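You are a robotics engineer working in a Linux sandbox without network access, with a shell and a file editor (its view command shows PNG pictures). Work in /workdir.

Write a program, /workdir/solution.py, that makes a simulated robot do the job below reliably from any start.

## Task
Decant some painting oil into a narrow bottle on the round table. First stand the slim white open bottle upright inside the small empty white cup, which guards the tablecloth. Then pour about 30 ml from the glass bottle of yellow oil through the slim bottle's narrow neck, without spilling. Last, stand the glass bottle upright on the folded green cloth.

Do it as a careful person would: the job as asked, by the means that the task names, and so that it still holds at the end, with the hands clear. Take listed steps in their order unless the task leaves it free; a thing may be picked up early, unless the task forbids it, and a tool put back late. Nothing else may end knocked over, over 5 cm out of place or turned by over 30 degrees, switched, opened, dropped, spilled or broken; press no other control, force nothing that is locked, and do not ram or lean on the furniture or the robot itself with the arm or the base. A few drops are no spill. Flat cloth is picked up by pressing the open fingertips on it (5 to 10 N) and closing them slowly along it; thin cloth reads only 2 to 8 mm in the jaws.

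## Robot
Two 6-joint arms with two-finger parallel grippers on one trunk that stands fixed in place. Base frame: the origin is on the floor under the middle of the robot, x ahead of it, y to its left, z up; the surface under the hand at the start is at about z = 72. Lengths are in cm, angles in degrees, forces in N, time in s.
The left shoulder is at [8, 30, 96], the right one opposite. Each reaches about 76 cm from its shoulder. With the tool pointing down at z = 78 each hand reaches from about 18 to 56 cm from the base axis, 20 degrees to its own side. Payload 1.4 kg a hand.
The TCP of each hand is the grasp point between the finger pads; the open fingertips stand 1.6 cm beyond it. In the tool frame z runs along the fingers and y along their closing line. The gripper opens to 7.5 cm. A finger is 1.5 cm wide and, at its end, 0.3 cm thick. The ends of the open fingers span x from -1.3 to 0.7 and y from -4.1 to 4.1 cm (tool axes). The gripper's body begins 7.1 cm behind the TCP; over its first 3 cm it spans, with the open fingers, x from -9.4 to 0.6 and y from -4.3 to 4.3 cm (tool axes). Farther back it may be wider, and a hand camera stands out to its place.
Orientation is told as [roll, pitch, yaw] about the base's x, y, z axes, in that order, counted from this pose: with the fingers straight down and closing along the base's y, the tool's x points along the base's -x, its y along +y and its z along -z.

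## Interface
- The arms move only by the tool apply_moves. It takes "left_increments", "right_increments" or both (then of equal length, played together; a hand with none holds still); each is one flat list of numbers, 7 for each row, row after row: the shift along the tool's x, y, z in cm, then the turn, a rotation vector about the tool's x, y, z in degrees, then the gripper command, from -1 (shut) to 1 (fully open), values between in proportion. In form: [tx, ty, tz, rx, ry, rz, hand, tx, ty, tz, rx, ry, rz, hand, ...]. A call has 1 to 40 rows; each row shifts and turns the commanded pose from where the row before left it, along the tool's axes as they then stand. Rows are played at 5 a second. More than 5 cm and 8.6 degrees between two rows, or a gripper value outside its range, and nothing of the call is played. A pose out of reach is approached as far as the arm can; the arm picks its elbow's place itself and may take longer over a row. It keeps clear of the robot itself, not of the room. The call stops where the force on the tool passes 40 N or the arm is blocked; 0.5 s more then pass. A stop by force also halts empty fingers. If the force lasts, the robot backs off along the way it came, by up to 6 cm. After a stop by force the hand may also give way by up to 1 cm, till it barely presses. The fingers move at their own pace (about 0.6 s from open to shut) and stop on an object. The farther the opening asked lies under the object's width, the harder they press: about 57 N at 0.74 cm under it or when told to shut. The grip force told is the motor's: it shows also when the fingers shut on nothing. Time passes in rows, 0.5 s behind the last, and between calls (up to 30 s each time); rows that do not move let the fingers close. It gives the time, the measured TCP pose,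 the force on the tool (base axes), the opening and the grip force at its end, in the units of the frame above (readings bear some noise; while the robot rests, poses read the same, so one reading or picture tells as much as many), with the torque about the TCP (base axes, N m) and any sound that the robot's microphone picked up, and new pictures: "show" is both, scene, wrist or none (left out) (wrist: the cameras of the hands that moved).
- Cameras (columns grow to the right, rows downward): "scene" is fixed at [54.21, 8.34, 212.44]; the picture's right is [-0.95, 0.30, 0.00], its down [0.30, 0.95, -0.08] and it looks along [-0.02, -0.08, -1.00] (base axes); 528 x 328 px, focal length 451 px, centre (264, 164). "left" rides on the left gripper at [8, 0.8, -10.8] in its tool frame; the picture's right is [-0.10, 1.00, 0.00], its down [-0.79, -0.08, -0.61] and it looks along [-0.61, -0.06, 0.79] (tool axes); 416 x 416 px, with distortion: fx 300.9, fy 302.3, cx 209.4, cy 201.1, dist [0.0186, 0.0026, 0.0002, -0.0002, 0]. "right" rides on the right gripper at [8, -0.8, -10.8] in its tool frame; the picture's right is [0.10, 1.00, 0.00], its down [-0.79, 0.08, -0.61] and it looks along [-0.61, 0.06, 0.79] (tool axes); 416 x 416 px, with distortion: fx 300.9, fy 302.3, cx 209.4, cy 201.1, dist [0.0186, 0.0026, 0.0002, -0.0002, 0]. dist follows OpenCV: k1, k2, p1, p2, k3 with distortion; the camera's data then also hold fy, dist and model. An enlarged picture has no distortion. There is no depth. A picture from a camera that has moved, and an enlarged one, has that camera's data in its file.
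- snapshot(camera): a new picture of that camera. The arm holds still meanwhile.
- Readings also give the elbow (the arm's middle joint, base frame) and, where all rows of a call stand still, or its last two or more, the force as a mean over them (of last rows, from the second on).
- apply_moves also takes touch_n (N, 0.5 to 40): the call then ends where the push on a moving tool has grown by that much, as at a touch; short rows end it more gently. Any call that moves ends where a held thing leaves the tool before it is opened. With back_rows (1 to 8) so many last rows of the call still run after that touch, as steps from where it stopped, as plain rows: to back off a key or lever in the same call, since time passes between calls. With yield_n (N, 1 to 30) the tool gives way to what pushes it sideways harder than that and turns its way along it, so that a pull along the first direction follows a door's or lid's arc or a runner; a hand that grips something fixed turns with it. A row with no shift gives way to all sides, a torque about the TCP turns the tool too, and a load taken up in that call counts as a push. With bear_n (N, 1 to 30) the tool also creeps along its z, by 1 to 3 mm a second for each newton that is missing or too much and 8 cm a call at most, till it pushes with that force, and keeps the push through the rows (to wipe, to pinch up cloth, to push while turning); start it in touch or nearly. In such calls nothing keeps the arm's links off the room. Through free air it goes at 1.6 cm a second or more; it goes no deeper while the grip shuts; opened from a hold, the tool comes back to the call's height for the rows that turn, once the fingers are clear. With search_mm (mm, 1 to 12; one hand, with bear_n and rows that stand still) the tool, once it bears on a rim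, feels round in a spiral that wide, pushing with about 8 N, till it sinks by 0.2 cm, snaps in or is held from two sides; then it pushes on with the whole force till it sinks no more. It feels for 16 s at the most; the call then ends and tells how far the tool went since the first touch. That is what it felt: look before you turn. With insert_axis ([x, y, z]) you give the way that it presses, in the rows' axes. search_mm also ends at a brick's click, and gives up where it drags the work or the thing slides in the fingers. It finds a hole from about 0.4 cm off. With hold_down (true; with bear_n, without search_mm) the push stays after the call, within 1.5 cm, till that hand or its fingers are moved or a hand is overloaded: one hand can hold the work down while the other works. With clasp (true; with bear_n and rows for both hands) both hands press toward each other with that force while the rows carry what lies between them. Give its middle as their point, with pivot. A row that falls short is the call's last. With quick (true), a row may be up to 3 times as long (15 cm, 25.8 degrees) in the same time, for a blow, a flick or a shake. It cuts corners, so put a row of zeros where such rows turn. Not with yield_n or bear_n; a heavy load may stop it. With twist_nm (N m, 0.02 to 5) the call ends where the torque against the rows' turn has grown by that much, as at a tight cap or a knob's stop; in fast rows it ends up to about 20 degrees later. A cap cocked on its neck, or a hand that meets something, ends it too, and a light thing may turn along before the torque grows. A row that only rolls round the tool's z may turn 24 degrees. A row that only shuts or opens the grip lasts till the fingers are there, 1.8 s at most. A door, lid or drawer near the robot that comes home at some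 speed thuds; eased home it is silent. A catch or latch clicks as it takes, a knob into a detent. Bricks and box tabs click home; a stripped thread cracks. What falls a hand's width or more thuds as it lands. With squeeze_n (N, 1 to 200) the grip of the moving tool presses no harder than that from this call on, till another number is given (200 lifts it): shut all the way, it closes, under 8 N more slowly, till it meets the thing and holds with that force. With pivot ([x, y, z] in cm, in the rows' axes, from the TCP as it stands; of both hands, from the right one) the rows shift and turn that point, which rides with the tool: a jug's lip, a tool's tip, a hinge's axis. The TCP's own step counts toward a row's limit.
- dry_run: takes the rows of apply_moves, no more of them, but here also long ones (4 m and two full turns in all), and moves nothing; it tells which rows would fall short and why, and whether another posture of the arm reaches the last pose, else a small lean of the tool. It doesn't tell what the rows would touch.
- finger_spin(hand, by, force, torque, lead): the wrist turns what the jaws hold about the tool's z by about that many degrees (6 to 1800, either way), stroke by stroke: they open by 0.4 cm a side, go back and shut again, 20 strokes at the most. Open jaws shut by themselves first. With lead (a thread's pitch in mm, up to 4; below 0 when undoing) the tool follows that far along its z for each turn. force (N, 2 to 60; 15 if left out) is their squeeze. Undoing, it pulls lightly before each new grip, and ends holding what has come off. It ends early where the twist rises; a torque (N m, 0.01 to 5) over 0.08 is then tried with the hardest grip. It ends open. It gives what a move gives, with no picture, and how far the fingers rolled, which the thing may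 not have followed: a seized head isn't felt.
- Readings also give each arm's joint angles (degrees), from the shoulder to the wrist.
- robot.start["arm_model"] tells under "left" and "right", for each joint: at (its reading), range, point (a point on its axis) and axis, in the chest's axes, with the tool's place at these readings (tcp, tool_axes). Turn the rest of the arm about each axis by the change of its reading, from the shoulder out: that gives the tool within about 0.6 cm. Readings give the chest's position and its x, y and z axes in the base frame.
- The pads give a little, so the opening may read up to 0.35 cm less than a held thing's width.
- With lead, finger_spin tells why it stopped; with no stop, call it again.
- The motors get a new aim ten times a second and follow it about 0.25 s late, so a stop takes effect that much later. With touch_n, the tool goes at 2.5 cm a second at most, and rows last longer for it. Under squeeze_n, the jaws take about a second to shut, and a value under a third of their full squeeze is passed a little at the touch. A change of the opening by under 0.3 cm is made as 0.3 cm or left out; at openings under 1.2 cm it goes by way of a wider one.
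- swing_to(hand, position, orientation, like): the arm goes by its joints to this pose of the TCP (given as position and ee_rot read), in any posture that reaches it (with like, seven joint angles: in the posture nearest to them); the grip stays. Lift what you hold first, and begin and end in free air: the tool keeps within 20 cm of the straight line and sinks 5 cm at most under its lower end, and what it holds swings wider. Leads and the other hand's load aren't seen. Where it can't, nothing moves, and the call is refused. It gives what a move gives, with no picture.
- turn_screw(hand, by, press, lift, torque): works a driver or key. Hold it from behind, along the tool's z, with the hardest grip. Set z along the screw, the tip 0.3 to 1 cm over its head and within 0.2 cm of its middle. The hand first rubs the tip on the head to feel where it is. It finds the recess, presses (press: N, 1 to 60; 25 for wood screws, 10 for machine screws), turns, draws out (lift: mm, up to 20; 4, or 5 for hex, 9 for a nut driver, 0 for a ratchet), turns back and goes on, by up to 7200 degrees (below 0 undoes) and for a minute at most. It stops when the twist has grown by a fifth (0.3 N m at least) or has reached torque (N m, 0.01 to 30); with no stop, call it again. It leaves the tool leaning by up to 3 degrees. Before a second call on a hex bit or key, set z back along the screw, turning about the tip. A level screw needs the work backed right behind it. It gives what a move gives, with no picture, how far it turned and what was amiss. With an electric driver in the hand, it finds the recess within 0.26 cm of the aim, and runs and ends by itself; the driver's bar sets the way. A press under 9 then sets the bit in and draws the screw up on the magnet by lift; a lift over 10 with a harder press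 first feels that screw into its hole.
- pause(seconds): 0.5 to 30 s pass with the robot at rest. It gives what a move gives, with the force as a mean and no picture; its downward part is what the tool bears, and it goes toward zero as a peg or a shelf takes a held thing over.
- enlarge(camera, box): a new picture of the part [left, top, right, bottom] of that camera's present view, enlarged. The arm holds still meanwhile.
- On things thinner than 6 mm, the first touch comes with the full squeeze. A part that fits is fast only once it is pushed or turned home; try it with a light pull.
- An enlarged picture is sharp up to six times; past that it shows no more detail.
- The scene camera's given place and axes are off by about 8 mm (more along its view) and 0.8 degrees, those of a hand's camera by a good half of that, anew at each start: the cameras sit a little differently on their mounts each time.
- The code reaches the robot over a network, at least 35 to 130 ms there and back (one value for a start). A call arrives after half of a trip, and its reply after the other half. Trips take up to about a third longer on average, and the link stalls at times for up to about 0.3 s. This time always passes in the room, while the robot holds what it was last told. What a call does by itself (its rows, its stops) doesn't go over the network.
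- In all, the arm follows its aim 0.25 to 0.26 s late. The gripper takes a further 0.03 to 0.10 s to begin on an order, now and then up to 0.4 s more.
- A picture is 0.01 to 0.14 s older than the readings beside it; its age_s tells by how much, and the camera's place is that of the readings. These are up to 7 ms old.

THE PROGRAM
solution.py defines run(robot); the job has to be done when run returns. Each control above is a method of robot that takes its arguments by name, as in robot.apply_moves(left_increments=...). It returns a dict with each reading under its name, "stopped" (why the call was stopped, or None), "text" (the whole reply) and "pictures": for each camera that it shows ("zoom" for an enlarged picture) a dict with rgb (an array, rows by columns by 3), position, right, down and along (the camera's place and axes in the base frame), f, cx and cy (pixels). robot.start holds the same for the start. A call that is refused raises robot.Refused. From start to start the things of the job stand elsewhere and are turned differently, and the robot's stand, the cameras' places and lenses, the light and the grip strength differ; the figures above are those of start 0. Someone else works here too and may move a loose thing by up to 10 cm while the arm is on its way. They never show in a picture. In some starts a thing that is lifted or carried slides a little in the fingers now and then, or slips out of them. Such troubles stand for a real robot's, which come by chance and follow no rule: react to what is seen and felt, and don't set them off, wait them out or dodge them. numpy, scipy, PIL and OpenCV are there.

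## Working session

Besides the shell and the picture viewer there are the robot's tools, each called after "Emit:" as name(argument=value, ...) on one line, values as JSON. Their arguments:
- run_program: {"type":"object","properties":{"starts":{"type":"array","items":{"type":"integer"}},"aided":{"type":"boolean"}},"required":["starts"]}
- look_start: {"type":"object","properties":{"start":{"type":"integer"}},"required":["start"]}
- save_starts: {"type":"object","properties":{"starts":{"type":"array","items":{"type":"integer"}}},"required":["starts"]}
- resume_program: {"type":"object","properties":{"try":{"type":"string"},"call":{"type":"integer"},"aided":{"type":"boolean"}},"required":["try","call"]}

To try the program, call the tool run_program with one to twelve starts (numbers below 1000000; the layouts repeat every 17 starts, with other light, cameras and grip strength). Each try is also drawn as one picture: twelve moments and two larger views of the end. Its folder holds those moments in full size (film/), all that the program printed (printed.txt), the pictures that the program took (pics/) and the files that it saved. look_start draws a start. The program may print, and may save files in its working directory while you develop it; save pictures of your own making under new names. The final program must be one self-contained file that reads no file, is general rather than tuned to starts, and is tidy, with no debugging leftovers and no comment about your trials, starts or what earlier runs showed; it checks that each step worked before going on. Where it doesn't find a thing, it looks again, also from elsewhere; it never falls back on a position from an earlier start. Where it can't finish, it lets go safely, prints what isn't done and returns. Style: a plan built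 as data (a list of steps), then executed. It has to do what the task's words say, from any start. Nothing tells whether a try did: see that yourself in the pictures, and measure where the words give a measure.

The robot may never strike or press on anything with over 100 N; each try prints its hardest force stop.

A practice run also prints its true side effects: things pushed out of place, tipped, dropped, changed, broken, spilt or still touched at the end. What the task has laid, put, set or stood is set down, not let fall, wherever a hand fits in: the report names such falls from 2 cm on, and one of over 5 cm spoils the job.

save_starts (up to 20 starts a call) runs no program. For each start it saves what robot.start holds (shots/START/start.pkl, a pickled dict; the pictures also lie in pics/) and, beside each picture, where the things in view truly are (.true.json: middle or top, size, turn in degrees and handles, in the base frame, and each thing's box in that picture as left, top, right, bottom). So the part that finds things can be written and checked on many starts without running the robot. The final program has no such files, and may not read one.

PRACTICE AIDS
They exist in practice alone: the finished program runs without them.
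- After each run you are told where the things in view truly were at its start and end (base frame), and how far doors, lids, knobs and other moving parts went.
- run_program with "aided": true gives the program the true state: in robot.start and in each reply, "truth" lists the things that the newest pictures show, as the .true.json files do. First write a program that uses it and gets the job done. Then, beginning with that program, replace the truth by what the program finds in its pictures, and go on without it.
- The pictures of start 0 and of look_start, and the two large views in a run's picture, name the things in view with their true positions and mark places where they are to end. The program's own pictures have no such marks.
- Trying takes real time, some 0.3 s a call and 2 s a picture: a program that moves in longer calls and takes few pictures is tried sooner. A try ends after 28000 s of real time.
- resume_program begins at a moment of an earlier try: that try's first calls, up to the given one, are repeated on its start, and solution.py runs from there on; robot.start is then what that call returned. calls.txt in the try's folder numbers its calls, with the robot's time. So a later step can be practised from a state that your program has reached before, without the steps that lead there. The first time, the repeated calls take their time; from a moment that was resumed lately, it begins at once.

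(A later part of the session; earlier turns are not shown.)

```bash
cd /workdir/dev; cat parts/a_geometry.py parts/b_things.py parts/d_arm.py
```

```text
"""Stand the slim bottle in the cup, pour 30 ml of oil into it, stand the oil bottle on the cloth.

Lengths are in cm, angles in degrees and volumes in ml; places are in the robot's base frame.
"""
import math
from collections import Counter
from contextlib import suppress
from dataclasses import dataclass
from itertools import product
from typing import Callable, NamedTuple

import cv2
import numpy as np
from scipy import ndimage
from scipy.spatial.distance import cdist

X, Y, UP = np.eye(3)
TABLE = 72.0
DOSE = 30.0


class Trouble(Exception):
    """Something did not go as it should have."""


class OutOfReach(Trouble):
    """The arm has no posture for what is asked."""


# ---------------------------------------------------------------- geometry

def unit(v):
    return v / (np.linalg.norm(v, axis=-1, keepdims=True) + 1e-12)


def sin(angle):
    return math.sin(math.radians(angle))


def cos(angle):
    return math.cos(math.radians(angle))


def heading(angle):
    return np.array([cos(angle), sin(angle), 0.0])


def bearing(v):
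    return math.degrees(math.atan2(v[1], v[0]))


def elevation(v):
    return math.degrees(math.atan2(v[2], math.hypot(v[0], v[1])))


def apart(a, b):
    """Level distance between places."""
    return np.hypot(a[..., 0] - b[0], a[..., 1] - b[1])


def turn(vector):
    return cv2.Rodrigues(np.radians(np.asarray(vector, float)))[0]


def turn_vector(matrix):
    return np.degrees(cv2.Rodrigues(matrix)[0].ravel())


def ramp(value, low, high):
    return np.clip((value - low) / (high - low), 0, 1)


class Pose:
    """A place p with axes R. A thing's pose has its origin at the foot and z along its axis."""

    def __init__(self, p=(0, 0, 0), R=np.eye(3)):
        self.p, self.R = np.asarray(p, float), R

    def __matmul__(self, other):
        if isinstance(other, Pose):
            return Pose(self @ other.p, self.R @ other.R)
        return self.p + other @ self.R.T

    def inverse(self):
        return Pose(-self.p @ self.R, self.R.T)

    def moved(self, shift):
        return Pose(self.p + shift, self.R)

    def turned(self, vector, pivot):
        R = turn(vector)
        return Pose(pivot + R @ (self.p - pivot), R @ self.R)

    def at(self, height):
        return self.p + height * self.R[:, 2]

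    @property
    def tilt(self):
        return math.degrees(math.acos(np.clip(self.R[2, 2], -1, 1)))

    def angle_to(self, other):
        return np.linalg.norm(turn_vector(self.R.T @ other.R))

    def path_to(self, other, stride, swing):
        """Poses on the straight way to another one, at most stride cm and swing degrees apart."""
        shift, vector = other.p - self.p, turn_vector(self.R.T @ other.R)
        n = int(max(np.linalg.norm(shift) / stride, np.linalg.norm(vector) / swing)) + 1
        return [Pose(self.p + shift * k / n, self.R @ turn(vector * k / n)) for k in range(1, n + 1)]


def backed(pose, distance):
    return pose.moved(-distance * pose.R[:, 2])


def hand_axes(yaw, pitch, roll=0.0):
    """Tool axes with the fingers raised by pitch from straight down, toward the heading yaw."""
    return turn(yaw * UP) @ turn(-pitch * Y) @ turn(roll * X) @ np.diag([-1.0, 1.0, -1.0])


# ---------------------------------------------------------------- shapes

class Side(NamedTuple):
    """The two flanks of a cone's section, from radius r0 at height h0 to r1 at h1."""
    r0: float
    h0: float
    r1: float
    h1: float
    weight: float = 1.0

    def trace(self, eye):
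        n = max(2, round((self.h1 - self.h0) / 0.45))
        share = np.tile((np.arange(n) + 0.5) / n, 2)
        r, h = self.r0 + share * (self.r1 - self.r0), self.h0 + share * (self.h1 - self.h0)
        slope = (self.r1 - self.r0) / (self.h1 - self.h0)
        graze = (r + slope * (eye[:, 2:] - h)) / (np.hypot(eye[:, :1], eye[:, 1:2]) + 1e-6)
        angle = np.arctan2(eye[:, 1:2], eye[:, :1]) + np.repeat([1, -1], n) * np.arccos(np.clip(graze, -1, 1))
        radial = np.stack([np.cos(angle), np.sin(angle), 0 * angle], -1)
        points = r[:, None] * radial + h[:, None] * UP
        along = (UP + slope * radial) * (self.h1 - self.h0) / n
        return points, along, radial - slope * UP, self.weight * (np.abs(graze) < 1)


class Ring(NamedTuple):
    """A circle: the 'top' or 'foot' edge of a solid, the 'upper' or 'lower' edge of a band,
    the edge of a 'hole', or a 'flat' circle."""
    r: float
    h: float
    kind: str
    weight: float = 1.0

    def trace(self, eye):
        n = 36
        angle = np.arange(n) * 2 * np.pi / n
        radial = np.stack([np.cos(angle), np.sin(angle), 0 * angle], -1)
        facing = eye @ radial.T > self.r
        far = np.hypot(eye[:, :1], eye[:, 1:2]) + 1e-6
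        rise = np.repeat((eye[:, 2:] - self.h) / far, n, 1)
        seen, outward = {
            "top": (facing != (rise > 0), radial + UP),
            "foot": (facing == (rise > 0), radial - UP),
            "upper": (facing, UP),
            "lower": (facing, -UP),
            "hole": (rise > np.minimum(0.3, far / 70), -radial),
            "flat": (rise > 0, radial),
        }[self.kind]
        along = np.cross(UP, radial) * 2 * np.pi * self.r / n
        spread = np.zeros((len(eye), n, 1))
        return spread + self.r * radial + self.h * UP, spread + along, spread + outward, self.weight * seen


class Crease(NamedTuple):
    """A straight edge, with a direction that leads out of the body."""
    start: tuple
    end: tuple
    outward: tuple

    def trace(self, eye):
        n = 12
        along = np.subtract(self.end, self.start) / n
        spread = np.zeros((len(eye), n, 1))
        points = spread + self.start + (np.arange(n)[:, None] + 0.5) * along
        return points, spread + along, spread + self.outward, np.ones((len(eye), n))


class Shape(NamedTuple):
    """Edges, and the profile (radius, height) of the body that may lie before or behind them."""
    edges: tuple
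    profile: tuple = ()

    def outline(self, eye):
        """For eyes in the thing's own frame: points on the edges, their outward normals square
        to the line of sight, and the visible length of edge that each point stands for."""
        traces = []
        for edge in self.edges:
            points, along, outward, weight = edge.trace(eye)
            across = np.cross(unit(points - eye[:, None]), along)
            normals = unit(across) * np.sign(np.sum(across * outward, -1, keepdims=True))
            length = weight * np.linalg.norm(across, axis=-1)
            if self.profile and getattr(edge, "kind", "") != "hole":
                length = length * self._misses_body(eye[:, None], points + 0.1 * normals - eye[:, None])
            traces.append((points, normals, length))
        return (np.concatenate(part, 1) for part in zip(*traces))

    def _misses_body(self, eye, rays):
        radii, heights = zip(*self.profile)
        nearest = -np.sum(eye[..., :2] * rays[..., :2], -1) / (np.sum(rays[..., :2] ** 2, -1) + 1e-9)
        clear = True
        for share in [nearest] + [(h - eye[..., 2]) / (rays[..., 2] + 1e-9) for h in heights]:
            x, y, h = np.moveaxis(eye + share[..., None] * rays, -1, 0)
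            clear = clear & (np.hypot(x, y) > np.interp(h.round(4), heights, radii, left=-1, right=-1))
        return clear


class Cue(NamedTuple):
    """A colour map is high at depths inside a shape's outline and lower, by full, at beyond outside it."""
    colour: str
    shape: Shape
    depths: tuple
    beyond: float = None
    full: float = 1.0


# ---------------------------------------------------------------- the things

@dataclass(frozen=True, eq=False)
class Thing:
    """A round thing: cues to search it by, the score that counts as found, and a shape to measure it by."""
    name: str
    radius: float
    height: float
    cues: tuple
    enough: float
    shape: Shape = None
    colours: tuple = ("light",)
    mass: float = 0.0
    squeeze: float = 0.0
    grip_height: float = 0.0


SLIM_HEIGHT, OIL_HEIGHT, COLLAR_HEIGHT, CUP_FLOOR = 15.0, 14.3, 12.1, 0.4
SLIM_PROFILE = ((1.42, 0.05), (1.47, 7.5), (1.47, 10.0), (1.47, 12.0), (1.06, 13.0), (1.06, SLIM_HEIGHT))
SLIM_HOLE = (Ring(0.93, SLIM_HEIGHT, "hole"),)
SLIM_UPPER = (Side(1.5, 7.5, 1.48, 12.0), Ring(1.47, 12.0, "top"), Side(1.47, 12.0, 1.06, 13.0),
              Side(1.06, 13.0, 1.06, SLIM_HEIGHT), Ring(1.06, SLIM_HEIGHT, "top"))
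SLIM_WHOLE = (Ring(1.42, 0.05, "foot"), Side(1.48, 0.2, 1.5, 7.5)) + SLIM_UPPER
SLIM_FLANKS = Shape((Side(1.48, 0.5, 1.5, 8.0),))
CUP_SHAPE = Shape((Ring(2.85, 0.05, "foot"), Side(2.9, 0.2, 3.65, 7.0), Ring(3.65, 7.0, "top")),
                  ((2.85, 0.05), (3.65, 7.0)))
RIM_SHAPE = Shape((Side(3.38, 4.5, 3.65, 7.0), Ring(3.65, 7.0, "top")), ((1.8, 0.0), (1.8, 20.0)))
COLLAR_EDGE = (Ring(1.48, 11.82, "foot"), Ring(1.48, 12.35, "top", 0.5))
COLLAR_BAND = (Ring(1.48, 11.82, "lower"), Ring(1.24, 12.45, "upper"))
COLLAR_FLANK = Shape((Ring(1.48, 11.82, "lower"), Side(1.48, 11.82, 1.48, 12.35), Ring(1.24, 12.45, "upper", 0.5)))
LABEL = (Ring(2.9, 1.6, "lower", 0.4), Side(2.9, 1.6, 2.9, 7.4, 0.4), Ring(2.9, 7.4, "upper", 0.4))
OIL_BODY = Shape((Ring(2.75, 0.4, "foot"), Side(2.85, 0.4, 2.85, 7.6), Ring(2.8, 7.6, "top")),
                 ((2.75, 0.4), (2.8, 7.6)))

SLIM = Thing("slim bottle", 1.5, SLIM_HEIGHT,
             (Cue("white", Shape(SLIM_WHOLE, SLIM_PROFILE), (0.5,), 0.6),
              Cue("light", Shape(SLIM_HOLE), (0.15,), 0.6, 0.06)),
             0.5, Shape(SLIM_WHOLE + SLIM_HOLE, SLIM_PROFILE), ("light", "warm"),
             mass=0.02, squeeze=20, grip_height=10.2)
NECK = Thing("slim bottle's neck", 1.5, SLIM_HEIGHT,
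             (Cue("white", Shape(SLIM_UPPER, SLIM_PROFILE), (0.4,), 0.4),
              Cue("light", Shape(SLIM_HOLE), (0.08,), 0.3, 0.1)),
             0.2, Shape(SLIM_UPPER + SLIM_HOLE, SLIM_PROFILE), ("light", "warm"))
CUP = Thing("cup", 3.7, 7.0, (Cue("white", CUP_SHAPE, (0.4, 0.8, 2.0), 0.6),), 0.5, CUP_SHAPE)
RIM = Thing("cup's rim", 3.7, 7.0, (Cue("white", RIM_SHAPE, (0.15,), 0.4),), 0.8, RIM_SHAPE)
OIL = Thing("oil bottle", 2.9, OIL_HEIGHT,
            (Cue("solid", OIL_BODY, (0.6,), 0.7),
             Cue("oil", Shape((Ring(2.0, 7.5, "top"), Ring(2.0, 7.5, "foot"))), (0.0,), None, 0.5),
             Cue("light", Shape(COLLAR_EDGE), (0.12,), 0.4, 0.2)),
            0.3, Shape(COLLAR_EDGE + COLLAR_BAND[1:] + LABEL), mass=0.32, squeeze=200, grip_height=7.1)
COLLAR = Thing("oil bottle's collar", 2.9, OIL_HEIGHT,
               (Cue("plain", Shape(COLLAR_BAND), (0.12,), 0.0),), 0.6, Shape(COLLAR_EDGE + COLLAR_BAND[1:]))
BAND = Thing("oil bottle's collar", 2.9, OIL_HEIGHT,
             (Cue("grey", Shape(COLLAR_BAND), (0.1, 0.25)), Cue("matte", COLLAR_FLANK, (0.07,), 0.07, 0.25)),
             0.8, COLLAR_FLANK, ("matte",))
CLOTH = Thing("green cloth", 11.0, 2.1,
              (Cue("green", Shape(tuple(Ring(r, 2.1, "flat") for r in (4, 7, 8))), (0.0,)),), 0.45)
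FINGER_EDGES = Shape(tuple(edge for s in (1, -1) for edge in (
    Crease((0.7, 4.09 * s, 0.0), (0.7, 5.25 * s, -3.5), (0, s, 0)),
    Crease((-1.3, 3.75 * s, 0.6), (-4.7, 4.09 * s, -2.0), (0, -s, 0)))))
FINGERS = Thing("hand's fingers", 0.0, 0.0, (Cue("dark", FINGER_EDGES, (0.12,), 0.12, 0.1),), 0.5, FINGER_EDGES, ("dark",))


# ---------------------------------------------------------------- the arms

OPEN, SHUT = 1.0, -1.0
CAMERA_SLANT = 37.7     # the hand camera looks this far across the fingers' direction


def hand_spheres(half_opening):
    """Rows of x, y, z and radius in the tool frame that cover the gripper and its camera."""
    finger = ((-0.3, 0.2, 1, 0.9), (-1.2, 0.6, -1.3, 1.4), (-0.8, 1.3, -4.5, 1.7), (-4, 1, -3.5, 1.6),
              (-8.2, 1.4, -6, 1.7), (-4.5, 1.4, -6, 1.7), (-0.8, 1.4, -6, 1.7))
    return np.array([(x, s * (half_opening + y), z, r) for x, y, z, r in finger for s in (1, -1)]
                    + [(x, y, -8, 1.7) for x, y in product((-0.9, -4.5, -8), (-2.9, 0, 2.9))]
                    + [(-4.9, 0, -11, 3.1), (-4.9, 0, -14.5, 3.1), (1, 0, -12.5, 1), (4.5, 0, -12.5, 1),
                       (9.2, 0, -12.4, 2)])


class Link:
    """Passes calls on to the robot and keeps its newest readings."""

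    def __init__(self, robot):
        self.robot, self.readings = robot, dict(robot.start)

    def call(self, control, **arguments):
        reply = getattr(self.robot, control)(**arguments)
        self.readings.update(reply)
        return reply


class Arm:
    """An arm with its hand camera. Its moves allow for the joints' give and friction."""

    LOW = np.array([-140, -88, 2, -88, -88, -118.0])
    HIGH = np.array([140, 118, 175, 88, 88, 118.0])
    STIFFNESS = np.array([80, 80, 80, 10, 10, 10.0])                # N m per radian
    FRICTION = np.array([0.17, 0.65, 0.42, 0.43, 0.23, 0.22])       # as the lag that it causes
    FRICTION_PER_KG = np.array([0.45, 1.4, 0.2, 0.9, 0.25, 0.1])

    def __init__(self, link, side):
        self.link, self.side = link, side
        model, chest = link.readings["arm_model"][side], link.readings["chest position"]
        points, last_axis = np.add(model["point"], chest), np.array(model["axis"][6])
        wrist = points[6] + last_axis * ((points[5] - points[6]) @ last_axis)
        links = np.array([points[3] - points[1], points[4] - points[3], wrist - points[4]])
        self.base = np.array([points[0, 0], points[0, 1], points[1, 2]])
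        self.offset = apart(points[0], points[1])
        self.lengths = np.linalg.norm(links, axis=1)
        self.crook = 90 - elevation(links[1]) - model["at"][1] - model["at"][3]
        self.wrist = np.array(model["tool_axes"]) @ (wrist - chest - model["tcp"])
        self.bend = Pose()                  # from the tool as read to the tool as its camera finds it
        self.mount = Pose()                 # how far the camera sits off its given place
        self.trim = np.zeros((2, 6))        # learnt corrections for joints that turn back, and forth
        self.grip, self.held, self.grasp, self.mass, self.width = OPEN, None, None, 0.0, 0.0
        self.command, self.aim = self.reading, self.joints(self.reading)
        picture = link.readings["pictures"][side]
        with suppress(Trouble):
            fingers = View(picture).locate(FINGERS, self.pose, self.pose.p, (0.8, 0.8, 0.8, 0.3), *box(1.6, 1.6, 0.2))
            self.mount = Pose((self.pose.p - fingers.place) @ self.pose.R)
        self.lens = self.mount @ (self.pose.inverse() @ np.array(picture["position"]))

    @property
    def reading(self):
        roll, pitch, yaw = self.link.readings[f"{self.side}_ee_rot"]
        return Pose(self.link.readings[f"{self.side}_position"], hand_axes(yaw, -pitch, roll))

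    @property
    def opening(self):
        return self.link.readings[f"{self.side}_opening"]

    @property
    def pose(self):
        return self.reading @ self.bend

    @property
    def load(self):
        """The pose of what the hand holds."""
        return self.pose @ self.grasp

    @property
    def slid(self):
        """Whether the fingers have slid up onto the held bottle's shoulder."""
        return bool(self.held) and self.opening < self.width - 0.16

    def chain(self, q):
        """The places of the shoulder, the elbow and the two wrist joints, and the tool's pose as read."""
        out = heading(q[0])
        across = np.array([-out[1], out[0], 0.0])
        slopes = np.radians(np.cumsum(q[1:4]) + [0, self.crook, 0])[:, None]
        links = np.sin(slopes) * out + np.cos(slopes) * UP
        points = np.cumsum([self.base + self.offset * out, *(self.lengths[:, None] * links)], 0)
        x = np.cos(slopes[2]) * out - np.sin(slopes[2]) * UP
        R = np.stack([x, across, links[2]], 1) @ turn(-q[4] * X) @ turn(q[5] * UP)
        return points, Pose(points[3] - R @ self.wrist, R)

    def pose_at(self, q):
        return self.chain(q)[1] @ self.bend

    def joints(self, pose):
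        """The joint angles for a pose; for one out of reach, the elbow's falls below its range."""
        pose = pose @ self.bend.inverse()
        wrist = pose @ self.wrist - self.base
        out = heading(bearing(wrist))
        x, y, z = np.array([out, [-out[1], out[0], 0.0], UP]) @ pose.R
        slope = math.degrees(math.atan2(x[2], z[2])) % 360
        upper, fore, hand = self.lengths
        far, high = wrist @ out - self.offset - hand * sin(slope), wrist[2] - hand * cos(slope)
        fold = math.degrees(math.acos(np.clip((far ** 2 + high ** 2 - upper ** 2 - fore ** 2) / (2 * upper * fore), -1, 1)))
        shoulder = math.degrees(math.atan2(far, high) - math.atan2(fore * sin(fold), upper + fore * cos(fold)))
        elbow = fold - self.crook if fold > 0 else -20
        return np.array([bearing(wrist), shoulder, elbow, slope - shoulder - elbow,
                         math.degrees(math.asin(np.clip(y[2], -1, 1))), math.degrees(math.atan2(y[0], y[1]))])

    def slack(self, q):
        """How far, as an angle, the joints are from their limits and the elbow from straight."""
        return min((q - self.LOW).min(), (self.HIGH - q).min(), 0.5 * (q[2] + self.crook - 12))

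    def spheres(self, q):
        """Rows of x, y, z and radius that cover the arm and what it holds."""
        points, pose = self.chain(q)
        pose = pose @ self.bend
        hand = hand_spheres(self.opening / 2)
        limbs = [points[i] + (points[i + 1] - points[i]) * k / 4 for i in (0, 1) for k in range(1, 5)] + [points[3]]
        rows = [np.column_stack([pose @ hand[:, :3], hand[:, 3]]), [(*p, 4.0) for p in limbs]]
        if self.held:
            r, load = self.held.radius, pose @ self.grasp
            rows.append([(*load.at(h), r) for h in np.linspace(r / 2, self.held.height - r, 7)])
        return np.vstack(rows)

    def aiming(self, eye, target, dip, aside=0.0):
        """The pose that puts the camera at eye, with the target dip degrees below its axis and aside of it."""
        way = target - eye
        swerve = math.degrees(math.asin(min(0.9, max(-0.9, sin(aside) / cos(elevation(way))))))
        slope = elevation([apart(target, eye) * cos(swerve), 0, way[2]])
        R = hand_axes(bearing(way) + swerve, slope + dip + 90 - CAMERA_SLANT)
        return Pose(eye - R @ self.lens, R)

    def view(self, frame=None):
        """A new picture from the hand's camera, or of a part of it enlarged."""
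        if frame is None:
            picture = self.link.call("snapshot", camera=self.side)["pictures"][self.side]
        else:
            picture = self.link.call("enlarge", camera=self.side, box=frame)["pictures"]["zoom"]
        return View(picture, self.pose @ self.mount @ self.reading.inverse())

    def level_by(self, upright):
        """Take the lean that the camera finds in an upright thing to be the hand's own."""
        self.bend = Pose(R=self.reading.R.T @ upright.R.T @ self.pose.R)

    def line(self, goal, stride=1.2, swing=3.0, learn=True):
        self.follow([self.joints(pose) for pose in self.pose_at(self.aim).path_to(goal, stride, swing)], learn)

    def follow(self, path, learn=True):
        """Pass through these joint angles, leading each joint by what sag and friction take from it."""
        if min(map(self.slack, path)) < min(-3, self.slack(self.aim) - 1):
            raise Trouble(f"the {self.side} hand's way is out of reach")
        for part in np.array_split(np.array(path), math.ceil(len(path) / 32)):
            last, way, commands = self.joints(self.pose), np.zeros(6), []
            for q in part:
                moving = np.abs(q - last) > 0.05
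                way, last = np.where(moving, np.sign(q - last), way), np.where(moving, q, last)
                commands.append(self._lead(q, way))
            self.aim = part[-1]
            self._play(commands + [commands[-1], self._lead(self.aim)])
        if learn:
            miss = np.clip(self.aim - self.joints(self.pose), -1, 1) * (way != 0)
            self.trim = np.clip(self.trim + miss * np.where([way < 0, way > 0], 0.6, 0.3), -2.5, 2.5)

    def back_off(self):
        """Leave what is between the fingers, upward and back as far as the arm can."""
        start = self.pose_at(self.aim)
        for back, up in ((3, 8), (6, 5), (10, 0), (0, 8), (3, 3), (5, 0)):
            goal = backed(start, back).moved(up * UP)
            if self.slack(self.joints(goal)) > 0:
                self.line(goal)
                return

    def close_on(self, thing, pose):
        self.grip = SHUT
        self._play([self.command] * 7, squeeze_n=thing.squeeze)
        if abs(self.opening - 2 * thing.radius) > 0.5:
            raise Trouble(f"the fingers missed the {thing.name}")
        self.held, self.mass, self.width = thing, thing.mass, self.opening
        self.hold_at(pose)

    def hold_at(self, pose):
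        """Note where the held thing is, its x axis turned toward the hand."""
        grasp = self.pose.inverse() @ pose
        axis = unit(grasp.R[:, 2] * [1, 0, 1])
        toward = unit(axis * axis[2] - UP)
        self.grasp = Pose(grasp.at(10) - 10 * axis, np.stack([toward, np.cross(axis, toward), axis], 1))

    def lower(self, drop):
        """Go down by about drop, and on in small steps until the held thing rests on something."""
        start = self.pose_at(self.aim)
        self.line(start.moved((1.2 - drop) * UP), 0.8)
        for beyond in np.arange(-0.8, 4.5, 0.4):
            before = self.pose.p[2]
            self.line(start.moved(-(drop + beyond) * UP), 0.2, learn=False)
            height = self.pose.p[2]
            if height - self.pose_at(self.aim).p[2] > 0.7 and before - height < 0.15:
                self.mass = 0.0
                self.follow([self.joints(start.moved((height - start.p[2]) * UP))] * 3, learn=False)
                return
        raise Trouble(f"the {self.held.name} did not come to rest")

    def release(self):
        self.grip, self.held, self.mass = OPEN, None, 0.0
        self._play([self.command] * 5)

    def _sag(self, q):
        """The angles by which the joints give under the load."""
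        if not self.mass:
            return np.zeros(6)
        centre = self.bend @ self.grasp.at(0.4 * self.held.height)
        rise = [(self.chain(q + d)[1] @ centre - self.chain(q - d)[1] @ centre)[2] for d in np.eye(6) / 2]
        return np.degrees(9.81 * self.mass * np.degrees(rise) / 100 / self.STIFFNESS)

    def _lead(self, q, way=None):
        """The command that brings the joints to q, each turning back (-1) or forth (1). With no way it is
        one that holds them there, friction bearing a share of the load, so the arm does not count as blocked."""
        friction, sag = self.FRICTION + self.mass * self.FRICTION_PER_KG, self._sag(q)
        if way is None:
            way = -np.clip(sag / friction, -0.7, 0.7)
        q = q + sag + way * friction + ((1 - way) * self.trim[0] + (1 + way) * self.trim[1]) / 2
        return self.chain(np.clip(q, self.LOW + 0.3, self.HIGH - 0.3))[1]

    def _play(self, commands, **options):
        rows = []
        for command in commands:
            for pose in self.command.path_to(command, 4.8, 8.3):
                step, self.command = self.command.inverse() @ pose, pose
                rows.append([*step.p, *turn_vector(step.R), self.grip])
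        for first in range(0, len(rows), 40):
            increments = [float(value) for row in rows[first:first + 40] for value in row]
            reply = self.link.call("apply_moves", **{f"{self.side}_increments": increments}, show="none", **options)
            trouble = reply["stopped"] or ""
            if self.held and (self.opening < 0.7 * self.held.radius or "left the tool" in trouble):
                trouble, self.held, self.mass = f"the {self.held.name} slipped out", None, 0.0
            if trouble:
                self.aim = self.joints(self.pose)
                if reply["stopped"]:
                    self.command = self.chain(self.aim + 0.7 * self._sag(self.aim))[1]
                raise Trouble(trouble)
```

```bash
cd /workdir/dev; cat parts/c_vision.py parts/e_table.py
```

```text
# ---------------------------------------------------------------- pictures

class Sighting(NamedTuple):
    """seen is the pose as the camera has it; place is the foot's position with the camera's lean
    taken out; quality is the share of the outline that lies on edges."""
    seen: Pose
    place: np.ndarray
    quality: float


class View:
    """A picture with its camera and the colour maps that things are told by."""

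    def __init__(self, picture, correction=Pose()):
        self.eye = correction @ np.array(picture["position"], float)
        self.axes = np.array([picture["right"], picture["down"], picture["along"]], float) @ correction.R.T
        self.focal = np.array([picture["f"], picture.get("fy", picture["f"])])
        self.centre = np.array([picture["cx"], picture["cy"]]) - 0.5
        self.bulge = picture.get("dist", (0.0,))[0]
        rgb = cv2.GaussianBlur(np.asarray(picture["rgb"], np.float32), (0, 0), 0.7) + 6
        r, g, b = cv2.split(rgb)
        self.size = np.array(r.shape[::-1])
        low, high = np.minimum(np.minimum(r, g), b), np.maximum(np.maximum(r, g), b)
        cyan = (g + b - 2 * r) / (g + b + 2 * r)
        tablecloth = (cyan > 0.17) & (b > g)
        tint, shade = ((np.median(cyan[tablecloth]), np.median(r[tablecloth])) if tablecloth.mean() > 0.02
                       else (0.3, 60.0))
        solid = 1 - ramp(cyan / tint, 0.4, 0.7)
        white = ramp(low / shade, 1.05, 1.55) * ramp(low / high, 0.55, 0.7) * solid
        light = np.sqrt(low / 255)
        rough = ndimage.gaussian_gradient_magnitude(light, 1.0)
        disc = cv2.getStructuringElement(cv2.MORPH_ELLIPSE, (9, 9))
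        matte = cv2.morphologyEx(light * (1 - 0.5 * ramp(high, 225, 245)), cv2.MORPH_OPEN, disc)
        self.maps = {
            "light": light,
            "red": np.sqrt(r / 255),
            "matte": matte,
            "grey": ramp(low / high, 0.65, 0.8) * ramp(matte, 0.5, 0.62),
            "dark": 1 - np.sqrt(high / 255),
            "solid": solid,
            "white": white,
            "plain": ramp(low / high, 0.65, 0.8) * ramp(low, 60, 90) * (1 - ramp(rough, 0.004, 0.02)),
            "oil": ramp((g - b) / (g + b), -0.06, 0.02) * (1 - white) * solid,
            "warm": 0.5 * (r - b) / (r + b + 20),
            "green": ramp((g - np.maximum(r, b)) / g, 0.1, 0.22) - (1 - solid) * (b > g),
        }

    def project(self, points):
        local = (points - self.eye) @ self.axes.T
        xy = local[..., :2] / np.maximum(local[..., 2:], 0.1)
        return self.centre + self.focal * xy * (1 + self.bulge * np.sum(xy * xy, -1, keepdims=True))

    def frame(self, point, half):
        """The box of pixels that shows half cm around a place."""
        size = round(2 * half * self.focal[0] / np.linalg.norm(point - self.eye))
        corner = np.clip(np.round(self.project(point) - size / 2), 0, self.size - size)
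        return [int(v) for v in (*corner, *(corner + size))]

    def sample(self, image, points):
        """The image's values at these places; nan outside the picture."""
        uv = self.project(points)
        return ndimage.map_coordinates(image, [uv[..., 1], uv[..., 0]], order=1, cval=np.nan)

    def match(self, thing, feet, R=np.eye(3)):
        """How well (0 to 1) the thing would explain the picture with its foot at each of these places."""
        cell = np.linalg.norm(self.eye - feet.mean(0)) / 25
        eyes, index = np.unique(np.round((self.eye - feet) @ R / cell), axis=0, return_inverse=True)
        scores = np.ones(len(feet))
        for cue in thing.cues:
            live = scores >= 0.3 * scores.max()
            outline = tuple(cue.shape.outline(cell * eyes))
            points, normals, length = (part[:, outline[2].any(0)][index[live]] for part in outline)
            points, normals = feet[live, None] + points @ R.T, normals @ R.T
            value = np.mean([self.sample(self.maps[cue.colour], points - d * normals) for d in cue.depths], 0)
            if cue.beyond is not None:
                value -= self.sample(self.maps[cue.colour], points + cue.beyond * normals)
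            whole, shown = length.sum(1), np.sum(length * np.isfinite(value), 1)
            mean = np.nansum(length * np.clip(value / cue.full, -0.5, 1), 1) / np.maximum(shown, 0.7 * whole + 1)
            scores[live] *= np.where(whole > 0, np.maximum(mean, 0.1), cue is not thing.cues[0])
            scores[~live] = 0
        return scores

    def locate(self, thing, expected, pivot, spread, *axes):
        """Measure a thing from where it is expected and from the best matches on a grid around there."""
        shifts = grid(np.zeros(3), *axes)
        scores = self.match(thing, expected.p + shifts, expected.R)
        top, reach = scores.max(), 1.5 * max(step for _, _, step in axes)
        across = np.cross(shifts, unit(expected.at(10) - self.eye))
        best = self.fit(thing.shape, expected, pivot, spread, reach, 0.0, thing.colours)
        merit = best.quality - 0.05
        for handicap in (0.0, 0.05, 0.1, 0.1):
            k = scores.argmax()
            if scores[k] > 0.7 * top and merit < 0.97 - handicap:
                found = self.fit(thing.shape, expected, pivot, spread, reach, shifts[k], thing.colours)
                if found.quality - handicap > merit:
                    best, merit = found, found.quality - handicap
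                scores[np.linalg.norm(across - across[k], axis=1) < reach] = 0
        if best.quality < (0.55 if top > 0.3 * thing.enough else 0.8):
            raise Trouble(f"the {thing.name} is not where it was expected")
        return best

    def fit(self, shape, expected, pivot, spread, reach, shift=0.0, colours=("light",)):
        """Pull an outline onto the picture's edges. The pose may shift from the expected one
        and lean about pivot; spread holds the likely size of each (x, y, z, lean)."""
        axis = np.concatenate([np.zeros(3), expected.R[:, 2]])
        prior = np.diag(np.array([*spread, spread[3], spread[3]], float) ** -2) + 1e4 * np.outer(axis, axis)
        state = np.concatenate([np.zeros(3) + shift, np.zeros(3)])
        pixel = np.linalg.norm(expected.at(10) - self.eye) / self.focal[0]
        fine = max(0.06, 1.5 * pixel)
        for span in np.geomspace(max(reach, 2 * fine), 2 * fine, 6):
            pose = expected.moved(state[:3]).turned(state[3:], pivot)
            points, normals, length = (a[0] for a in shape.outline((pose.inverse() @ self.eye)[None]))
            points, normals = pose @ points, normals @ pose.R.T
            images = [cv2.GaussianBlur(self.maps[colour], (0, 0), max(0.5, span / pixel / 10)) for colour in colours]
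            gaps, strength = self._nearest_edges(images, points, normals, span)
            shown = np.sum(length * np.isfinite(gaps))
            gaps = np.nan_to_num(gaps)
            slopes = np.hstack([normals, np.radians(np.cross(points - pivot, normals))])
            change = np.zeros(6)
            for _ in range(6):
                agree = 1 / (1 + ((gaps - slopes @ change) / (0.3 * span)) ** 2) ** 2
                weighted = slopes.T * length * strength * agree / (0.5 * fine) ** 2
                change = np.linalg.solve(weighted @ slopes + prior, weighted @ gaps - prior @ state)
            state += change
        close = np.abs(gaps - slopes @ change) < fine
        quality = np.sum(length * strength * close) / max(shown, 0.4 * length.sum(), 1e-6)
        return Sighting(expected.moved(state[:3]).turned(state[3:], pivot), expected.p + state[:3], quality)

    def _nearest_edges(self, images, points, normals, span):
        """Along each normal: how far off one of the images falls most steeply, and how clearly (0 to 1)."""
        steps = np.linspace(-1.25, 1.25, 31) * span
        values = np.array([self.sample(image, points[:, None] + steps[:, None] * normals[:, None]) for image in images])
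        fall = np.nan_to_num(values[..., :-4] - values[..., 4:])
        contrast, fall = np.abs(fall).max(0), np.maximum(fall, -0.35 * fall).max(0)
        steps, rows = steps[2:-2], np.arange(len(points))
        peak = (fall[:, 1:-1] >= fall[:, :-2]) & (fall[:, 1:-1] > fall[:, 2:])
        merit = peak * np.sqrt(fall[:, 1:-1]) * np.exp(-0.5 * (steps[1:-1] / (0.8 * span)) ** 2)
        k = merit.argmax(1) + 1
        before, top, after = fall[rows, k - 1], fall[rows, k], fall[rows, k + 1]
        nudge = np.clip(0.5 * (after - before) / (2 * top - before - after + 1e-9), -0.5, 0.5)
        gaps = np.where(np.isfinite(values[0]).all(1), steps[k] + nudge * (steps[1] - steps[0]), np.nan)
        return gaps, ramp(contrast[rows, k], 0.008, 0.04) * (merit.max(1) > 0) * np.isfinite(gaps)


def grid(centre, *axes):
    """Places around centre; each axis is (direction, half width, step)."""
    places = np.array(centre, float)[None]
    for direction, half, step in axes:
        n = round(half / step)
        places = (places[:, None] + np.arange(-n, n + 1)[:, None] * step * direction).reshape(-1, 3)
    return places


def box(half, half_up, step):
    """The axes of a grid that lies square to the table."""
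    return (X, half, step), (Y, half, step), (UP, half_up, step)


# ---------------------------------------------------------------- the table: finding things and ways

class Table:
    """Knows where things stand, and moves the arms among them."""

    CENTRE = np.array([55.0, 2.0, TABLE])

    def __init__(self, robot):
        self.link = Link(robot)
        self.arms = self.left, self.right = Arm(self.link, "left"), Arm(self.link, "right")
        self.places = {}
        self.spots = {}             # where the scene camera last had each thing
        self.misses = []            # from such spots to where a hand found the thing
        self.offset = np.zeros(3)   # the middle one of these
        self.marks = {}             # how well each thing matched when it was first found
        self.views = {}             # the overview in which each thing was last found
        self.doubts = []            # places where a close look did not confirm a thing
        self.unsure = set()
        self.nested = False         # the slim bottle is in the cup
        self.overview = View(robot.start["pictures"]["scene"])

    def note(self, thing, place):
        if thing is CUP and self.nested:
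            self.places[SLIM] = self.places[SLIM] + place - self.places[CUP]
        self.places[thing] = place
        self.unsure.discard(thing)

    def loose(self):
        """The things that stand on the table by themselves."""
        away = [arm.held for arm in self.arms] + [SLIM] * self.nested
        return [thing for thing in (OIL, CUP, SLIM, CLOTH) if thing not in away]

    def missing(self):
        return [thing for thing in self.loose() if thing not in self.places or thing in self.unsure]

    def survey(self):
        """Search the whole table for the missing things, from one view after another."""
        feet = grid(self.CENTRE, (X, 27, 0.5), (Y, 38, 0.5))
        for view, offset in self._overviews():
            for thing in self.missing():
                score, place = self._search(view, thing, feet, offset)
                if score > thing.enough:
                    self._spot(thing, place, view)
                    self.marks.setdefault(thing, score)
            if not self.missing():
                return
        raise Trouble(f"the {self.missing()[0].name} is not to be seen")

    def watch(self):
        """Follow things that have been moved, as far as the scene camera shows them."""
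        view = self.scene()
        for thing in self.loose():
            feet = grid([*(self.places[thing] - self.offset)[:2], TABLE], (X, 12, 0.5), (Y, 12, 0.5))
            score, place = self._search(view, thing, feet, self.offset)
            if score > max(thing.enough, 0.85 * self.marks[thing]):
                self._spot(thing, place, view)

    def anchor(self, thing):
        """A hand has measured this thing from close by: learn from it how far the scene camera is off."""
        miss, before = (self.places[thing] - self.spots[thing]) * [1, 1, 0], self.offset
        if np.linalg.norm(miss) < 4.5:
            self.misses.append(miss)
            self.offset = np.median(self.misses, 0)
            for other in set(self.loose()) - {thing}:
                self.note(other, self.places[other] + self.offset - before)

    def _spot(self, thing, place, view):
        self.note(thing, place)
        self.spots[thing], self.views[thing] = place - self.offset, view

    def scene(self):
        return View(self.link.call("snapshot", camera="scene")["pictures"]["scene"])

    def _search(self, view, thing, feet, offset):
        """The best match among these places, those that a close look has not confirmed counting less."""
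        scores, places, trust = view.match(thing, feet), feet + offset, np.ones(len(feet))
        for other in set(self.loose()) - set(self.missing()) - {thing}:
            if CLOTH not in (thing, other):
                scores[apart(places, self.places[other]) < 4.0] = 0
        for doubted, place in self.doubts:
            if doubted is thing and thing in self.unsure:
                trust[apart(places, place) < 4.5] *= 0.85
        best = np.argmax(scores + (scores > thing.enough) * trust * 10 * scores)
        return scores[best], places[best]

    def _overviews(self):
        yield self.scene(), self.offset
        free = [arm for arm in self.arms if not arm.held]
        for arm in free:
            self.park(arm)
        yield self.scene(), self.offset
        for arm in free:
            self.take_viewpoint(arm, self.CENTRE, 48, 50, dip=8)
            view = arm.view()
            self.park(arm)
            yield view, np.zeros(3)

    def free_spots(self, place):
        """Pairs of a penalty and a spot of bare tablecloth near a place."""
        for spot in grid([*place[:2], TABLE], (X, 9, 3), (Y, 9, 3)):
            patch = grid(spot - self.offset, (X, 4, 0.5), (Y, 4, 0.5))
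            covered = np.mean(self.overview.sample(self.overview.maps["solid"], patch))
            if covered < 0.05 and apart(spot, self.places[CLOTH]) > 15:
                yield 0.2 + apart(spot, place) / 15, spot

    def sight(self, arm, thing, half, half_up=2.5, lean=3.0, view=None):
        """Measure a standing thing with a hand's camera, in a box around where it is thought to be."""
        view, expected = view or arm.view(), Pose(self.places[thing])
        spread, axes = (half, half, min(0.8, 1.5 * half_up), lean), box(half, half_up, min(0.5, half / 6))
        try:
            sighting = view.locate(thing, expected, arm.pose.p, spread, *axes)
        except Trouble:
            self.doubts.append((thing, expected.p))
            self.unsure.add(thing)
            raise
        self.note(thing, sighting.place)
        return sighting

    def inspect(self, arm, thing, distance=31, rise=35, dip=10):
        """Take a close look at a thing, following it if it is moved."""
        for _ in range(4):
            before = self.places[thing]
            self.take_viewpoint(arm, before + 0.55 * thing.height * UP, distance, rise, dip, subject=(thing,))
            self.watch()
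            expected = self.places[thing]
            if apart(expected, before) > 4.5:
                continue
            view = arm.view()
            try:
                sighting = self.sight(arm, thing, 4.5, view=view)
            except Trouble:
                sighting = self.sight(arm, thing, 13, view=view)
            if apart(sighting.place, expected) < 5:
                arm.level_by(sighting.seen)
                return
        raise Trouble(f"the {thing.name} does not stay in place")

    def room(self, arm, spheres, spare=()):
        """The least distance from these spheres to the table, the things not spared and the other arm."""
        centres, radii = spheres[:, :3], spheres[:, 3]
        gaps = [centres[:, 2] - TABLE]
        for thing, place in self.places.items():
            if thing not in spare and thing is not CLOTH:
                out, over = apart(centres, place) - thing.radius, centres[:, 2] - TABLE - thing.height
                gaps.append(np.where(out > 0, np.hypot(out, np.maximum(over, 0)), np.maximum(out, over)))
        other = self.left if arm is self.right else self.right
        body = other.spheres(other.aim)
        gaps.append((cdist(centres, body[:, :3]) - body[:, 3]).min(1) - 1.5)
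        return (np.min(gaps, 0) - radii).min()

    def choose(self, arm, options, purpose, spare=()):
        """Of options (penalty, poses, result), the result whose poses leave the arm most slack and room."""
        ranked = []
        for penalty, poses, result in options:
            joints = [arm.joints(pose) for pose in poses]
            slack = min(map(arm.slack, joints))
            if slack > 0:
                ranked.append((min(slack, 12) / 12 - penalty, joints, result))
        best, choice = -math.inf, None
        for worth, joints, result in sorted(ranked, key=lambda entry: -entry[0]):
            if worth > best:
                room = min(self.room(arm, arm.spheres(q), spare) for q in joints)
                worth -= 2 * max(0, 1 - room / 3)
                if room > 0.2 and worth > best:
                    best, choice = worth, result
        if choice is None:
            raise OutOfReach(f"the {arm.side} hand cannot get into place to {purpose}")
        return choice

    def take_viewpoint(self, arm, target, distance, rise, dip, subject=()):
        """Bring a camera to look at target from about this distance and angle above it, past what the hand holds."""
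        def options():
            home = bearing(arm.base - target)
            for swerve, farther, higher in product(range(-40, 41, 10), (0, 4, -3, 8, 14), (0, 10, 20, -7)):
                way = cos(rise + higher) * heading(home + swerve) + sin(rise + higher) * UP
                line = np.array([(*(target + d * way), 4.0) for d in range(9, 24, 3)])
                hidden = max(0.0, -self.room(arm, line, subject))
                for aside in (-21, 21) if arm.held else (0,):
                    pose = arm.aiming(target + (distance + farther) * way, target, dip, aside)
                    yield abs(swerve + aside) / 200 + abs(farther) / 25 + abs(higher) / 40 + hidden / 3, [pose], pose

        self.travel(arm, self.choose(arm, options(), "look"))

    def park(self, arm):
        self.travel(arm, Pose(arm.base * [0, 1.1, 0] + [31, 0, TABLE + 27], hand_axes(0, 0)))

    def travel(self, arm, goal):
        """Go to a pose by the way, direct or raised or drawn in, that keeps best clear of everything."""
        def detours(pose):
            inward = heading(bearing(arm.base - pose.p))
            shifts = (7 * UP, 14 * UP, 10 * inward, 9 * inward + 9 * UP, -10 * pose.R[:, 2])
            joints = [arm.joints(pose.moved(shift)) for shift in shifts]
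            return [[]] + [[q] for q in joints if arm.slack(q) > 0]

        def rooms(route):
            return np.array([self.room(arm, arm.spheres(q)) for q in joint_path(route, 4.0)])

        def spills(route):
            steepest = max(50, arm.load.tilt, (goal @ arm.grasp).tilt) + 3
            return any((arm.pose_at(q) @ arm.grasp).tilt > steepest for q in joint_path(route, 4.0))

        def cost(route):
            if arm.held is OIL and spills(route):
                return math.inf
            return np.sum(np.maximum(5 - rooms(route), 0) ** 3 + 0.5)

        end = arm.joints(goal)
        if np.abs(end - arm.aim).max() < 0.5:
            return
        ways = product(detours(arm.pose_at(arm.aim)), detours(goal))
        routes = [[arm.aim, *first, *last, end] for first, last in ways]
        route = routes[0] if cost(routes[0]) < 30 else min(routes, key=cost)
        gaps = rooms(route)
        if cost(route) == math.inf or gaps.min() < min(0, gaps[0], gaps[-1]) - 0.3:
            raise Trouble(f"the {arm.side} hand finds no free way")
        arm.follow(joint_path(route, 2.0 if arm.held else 3.5, eased=True))


def joint_path(route, step, eased=False):
    """Joint angles along a route, about step degrees apart; eased, it starts and ends slowly."""
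    marks = np.cumsum([0] + [np.max(np.abs(b - a) * [1, 1, 1, 0.7, 0.7, 0.5]) for a, b in zip(route, route[1:])])
    shares = np.linspace(0, 1, int(marks[-1] / step * (1.4 if eased else 1)) + 3)
    if eased:
        shares = (1 - np.cos(np.pi * shares)) / 2
    return np.transpose([np.interp(shares * marks[-1], marks, joint) for joint in np.transpose(route)])
```

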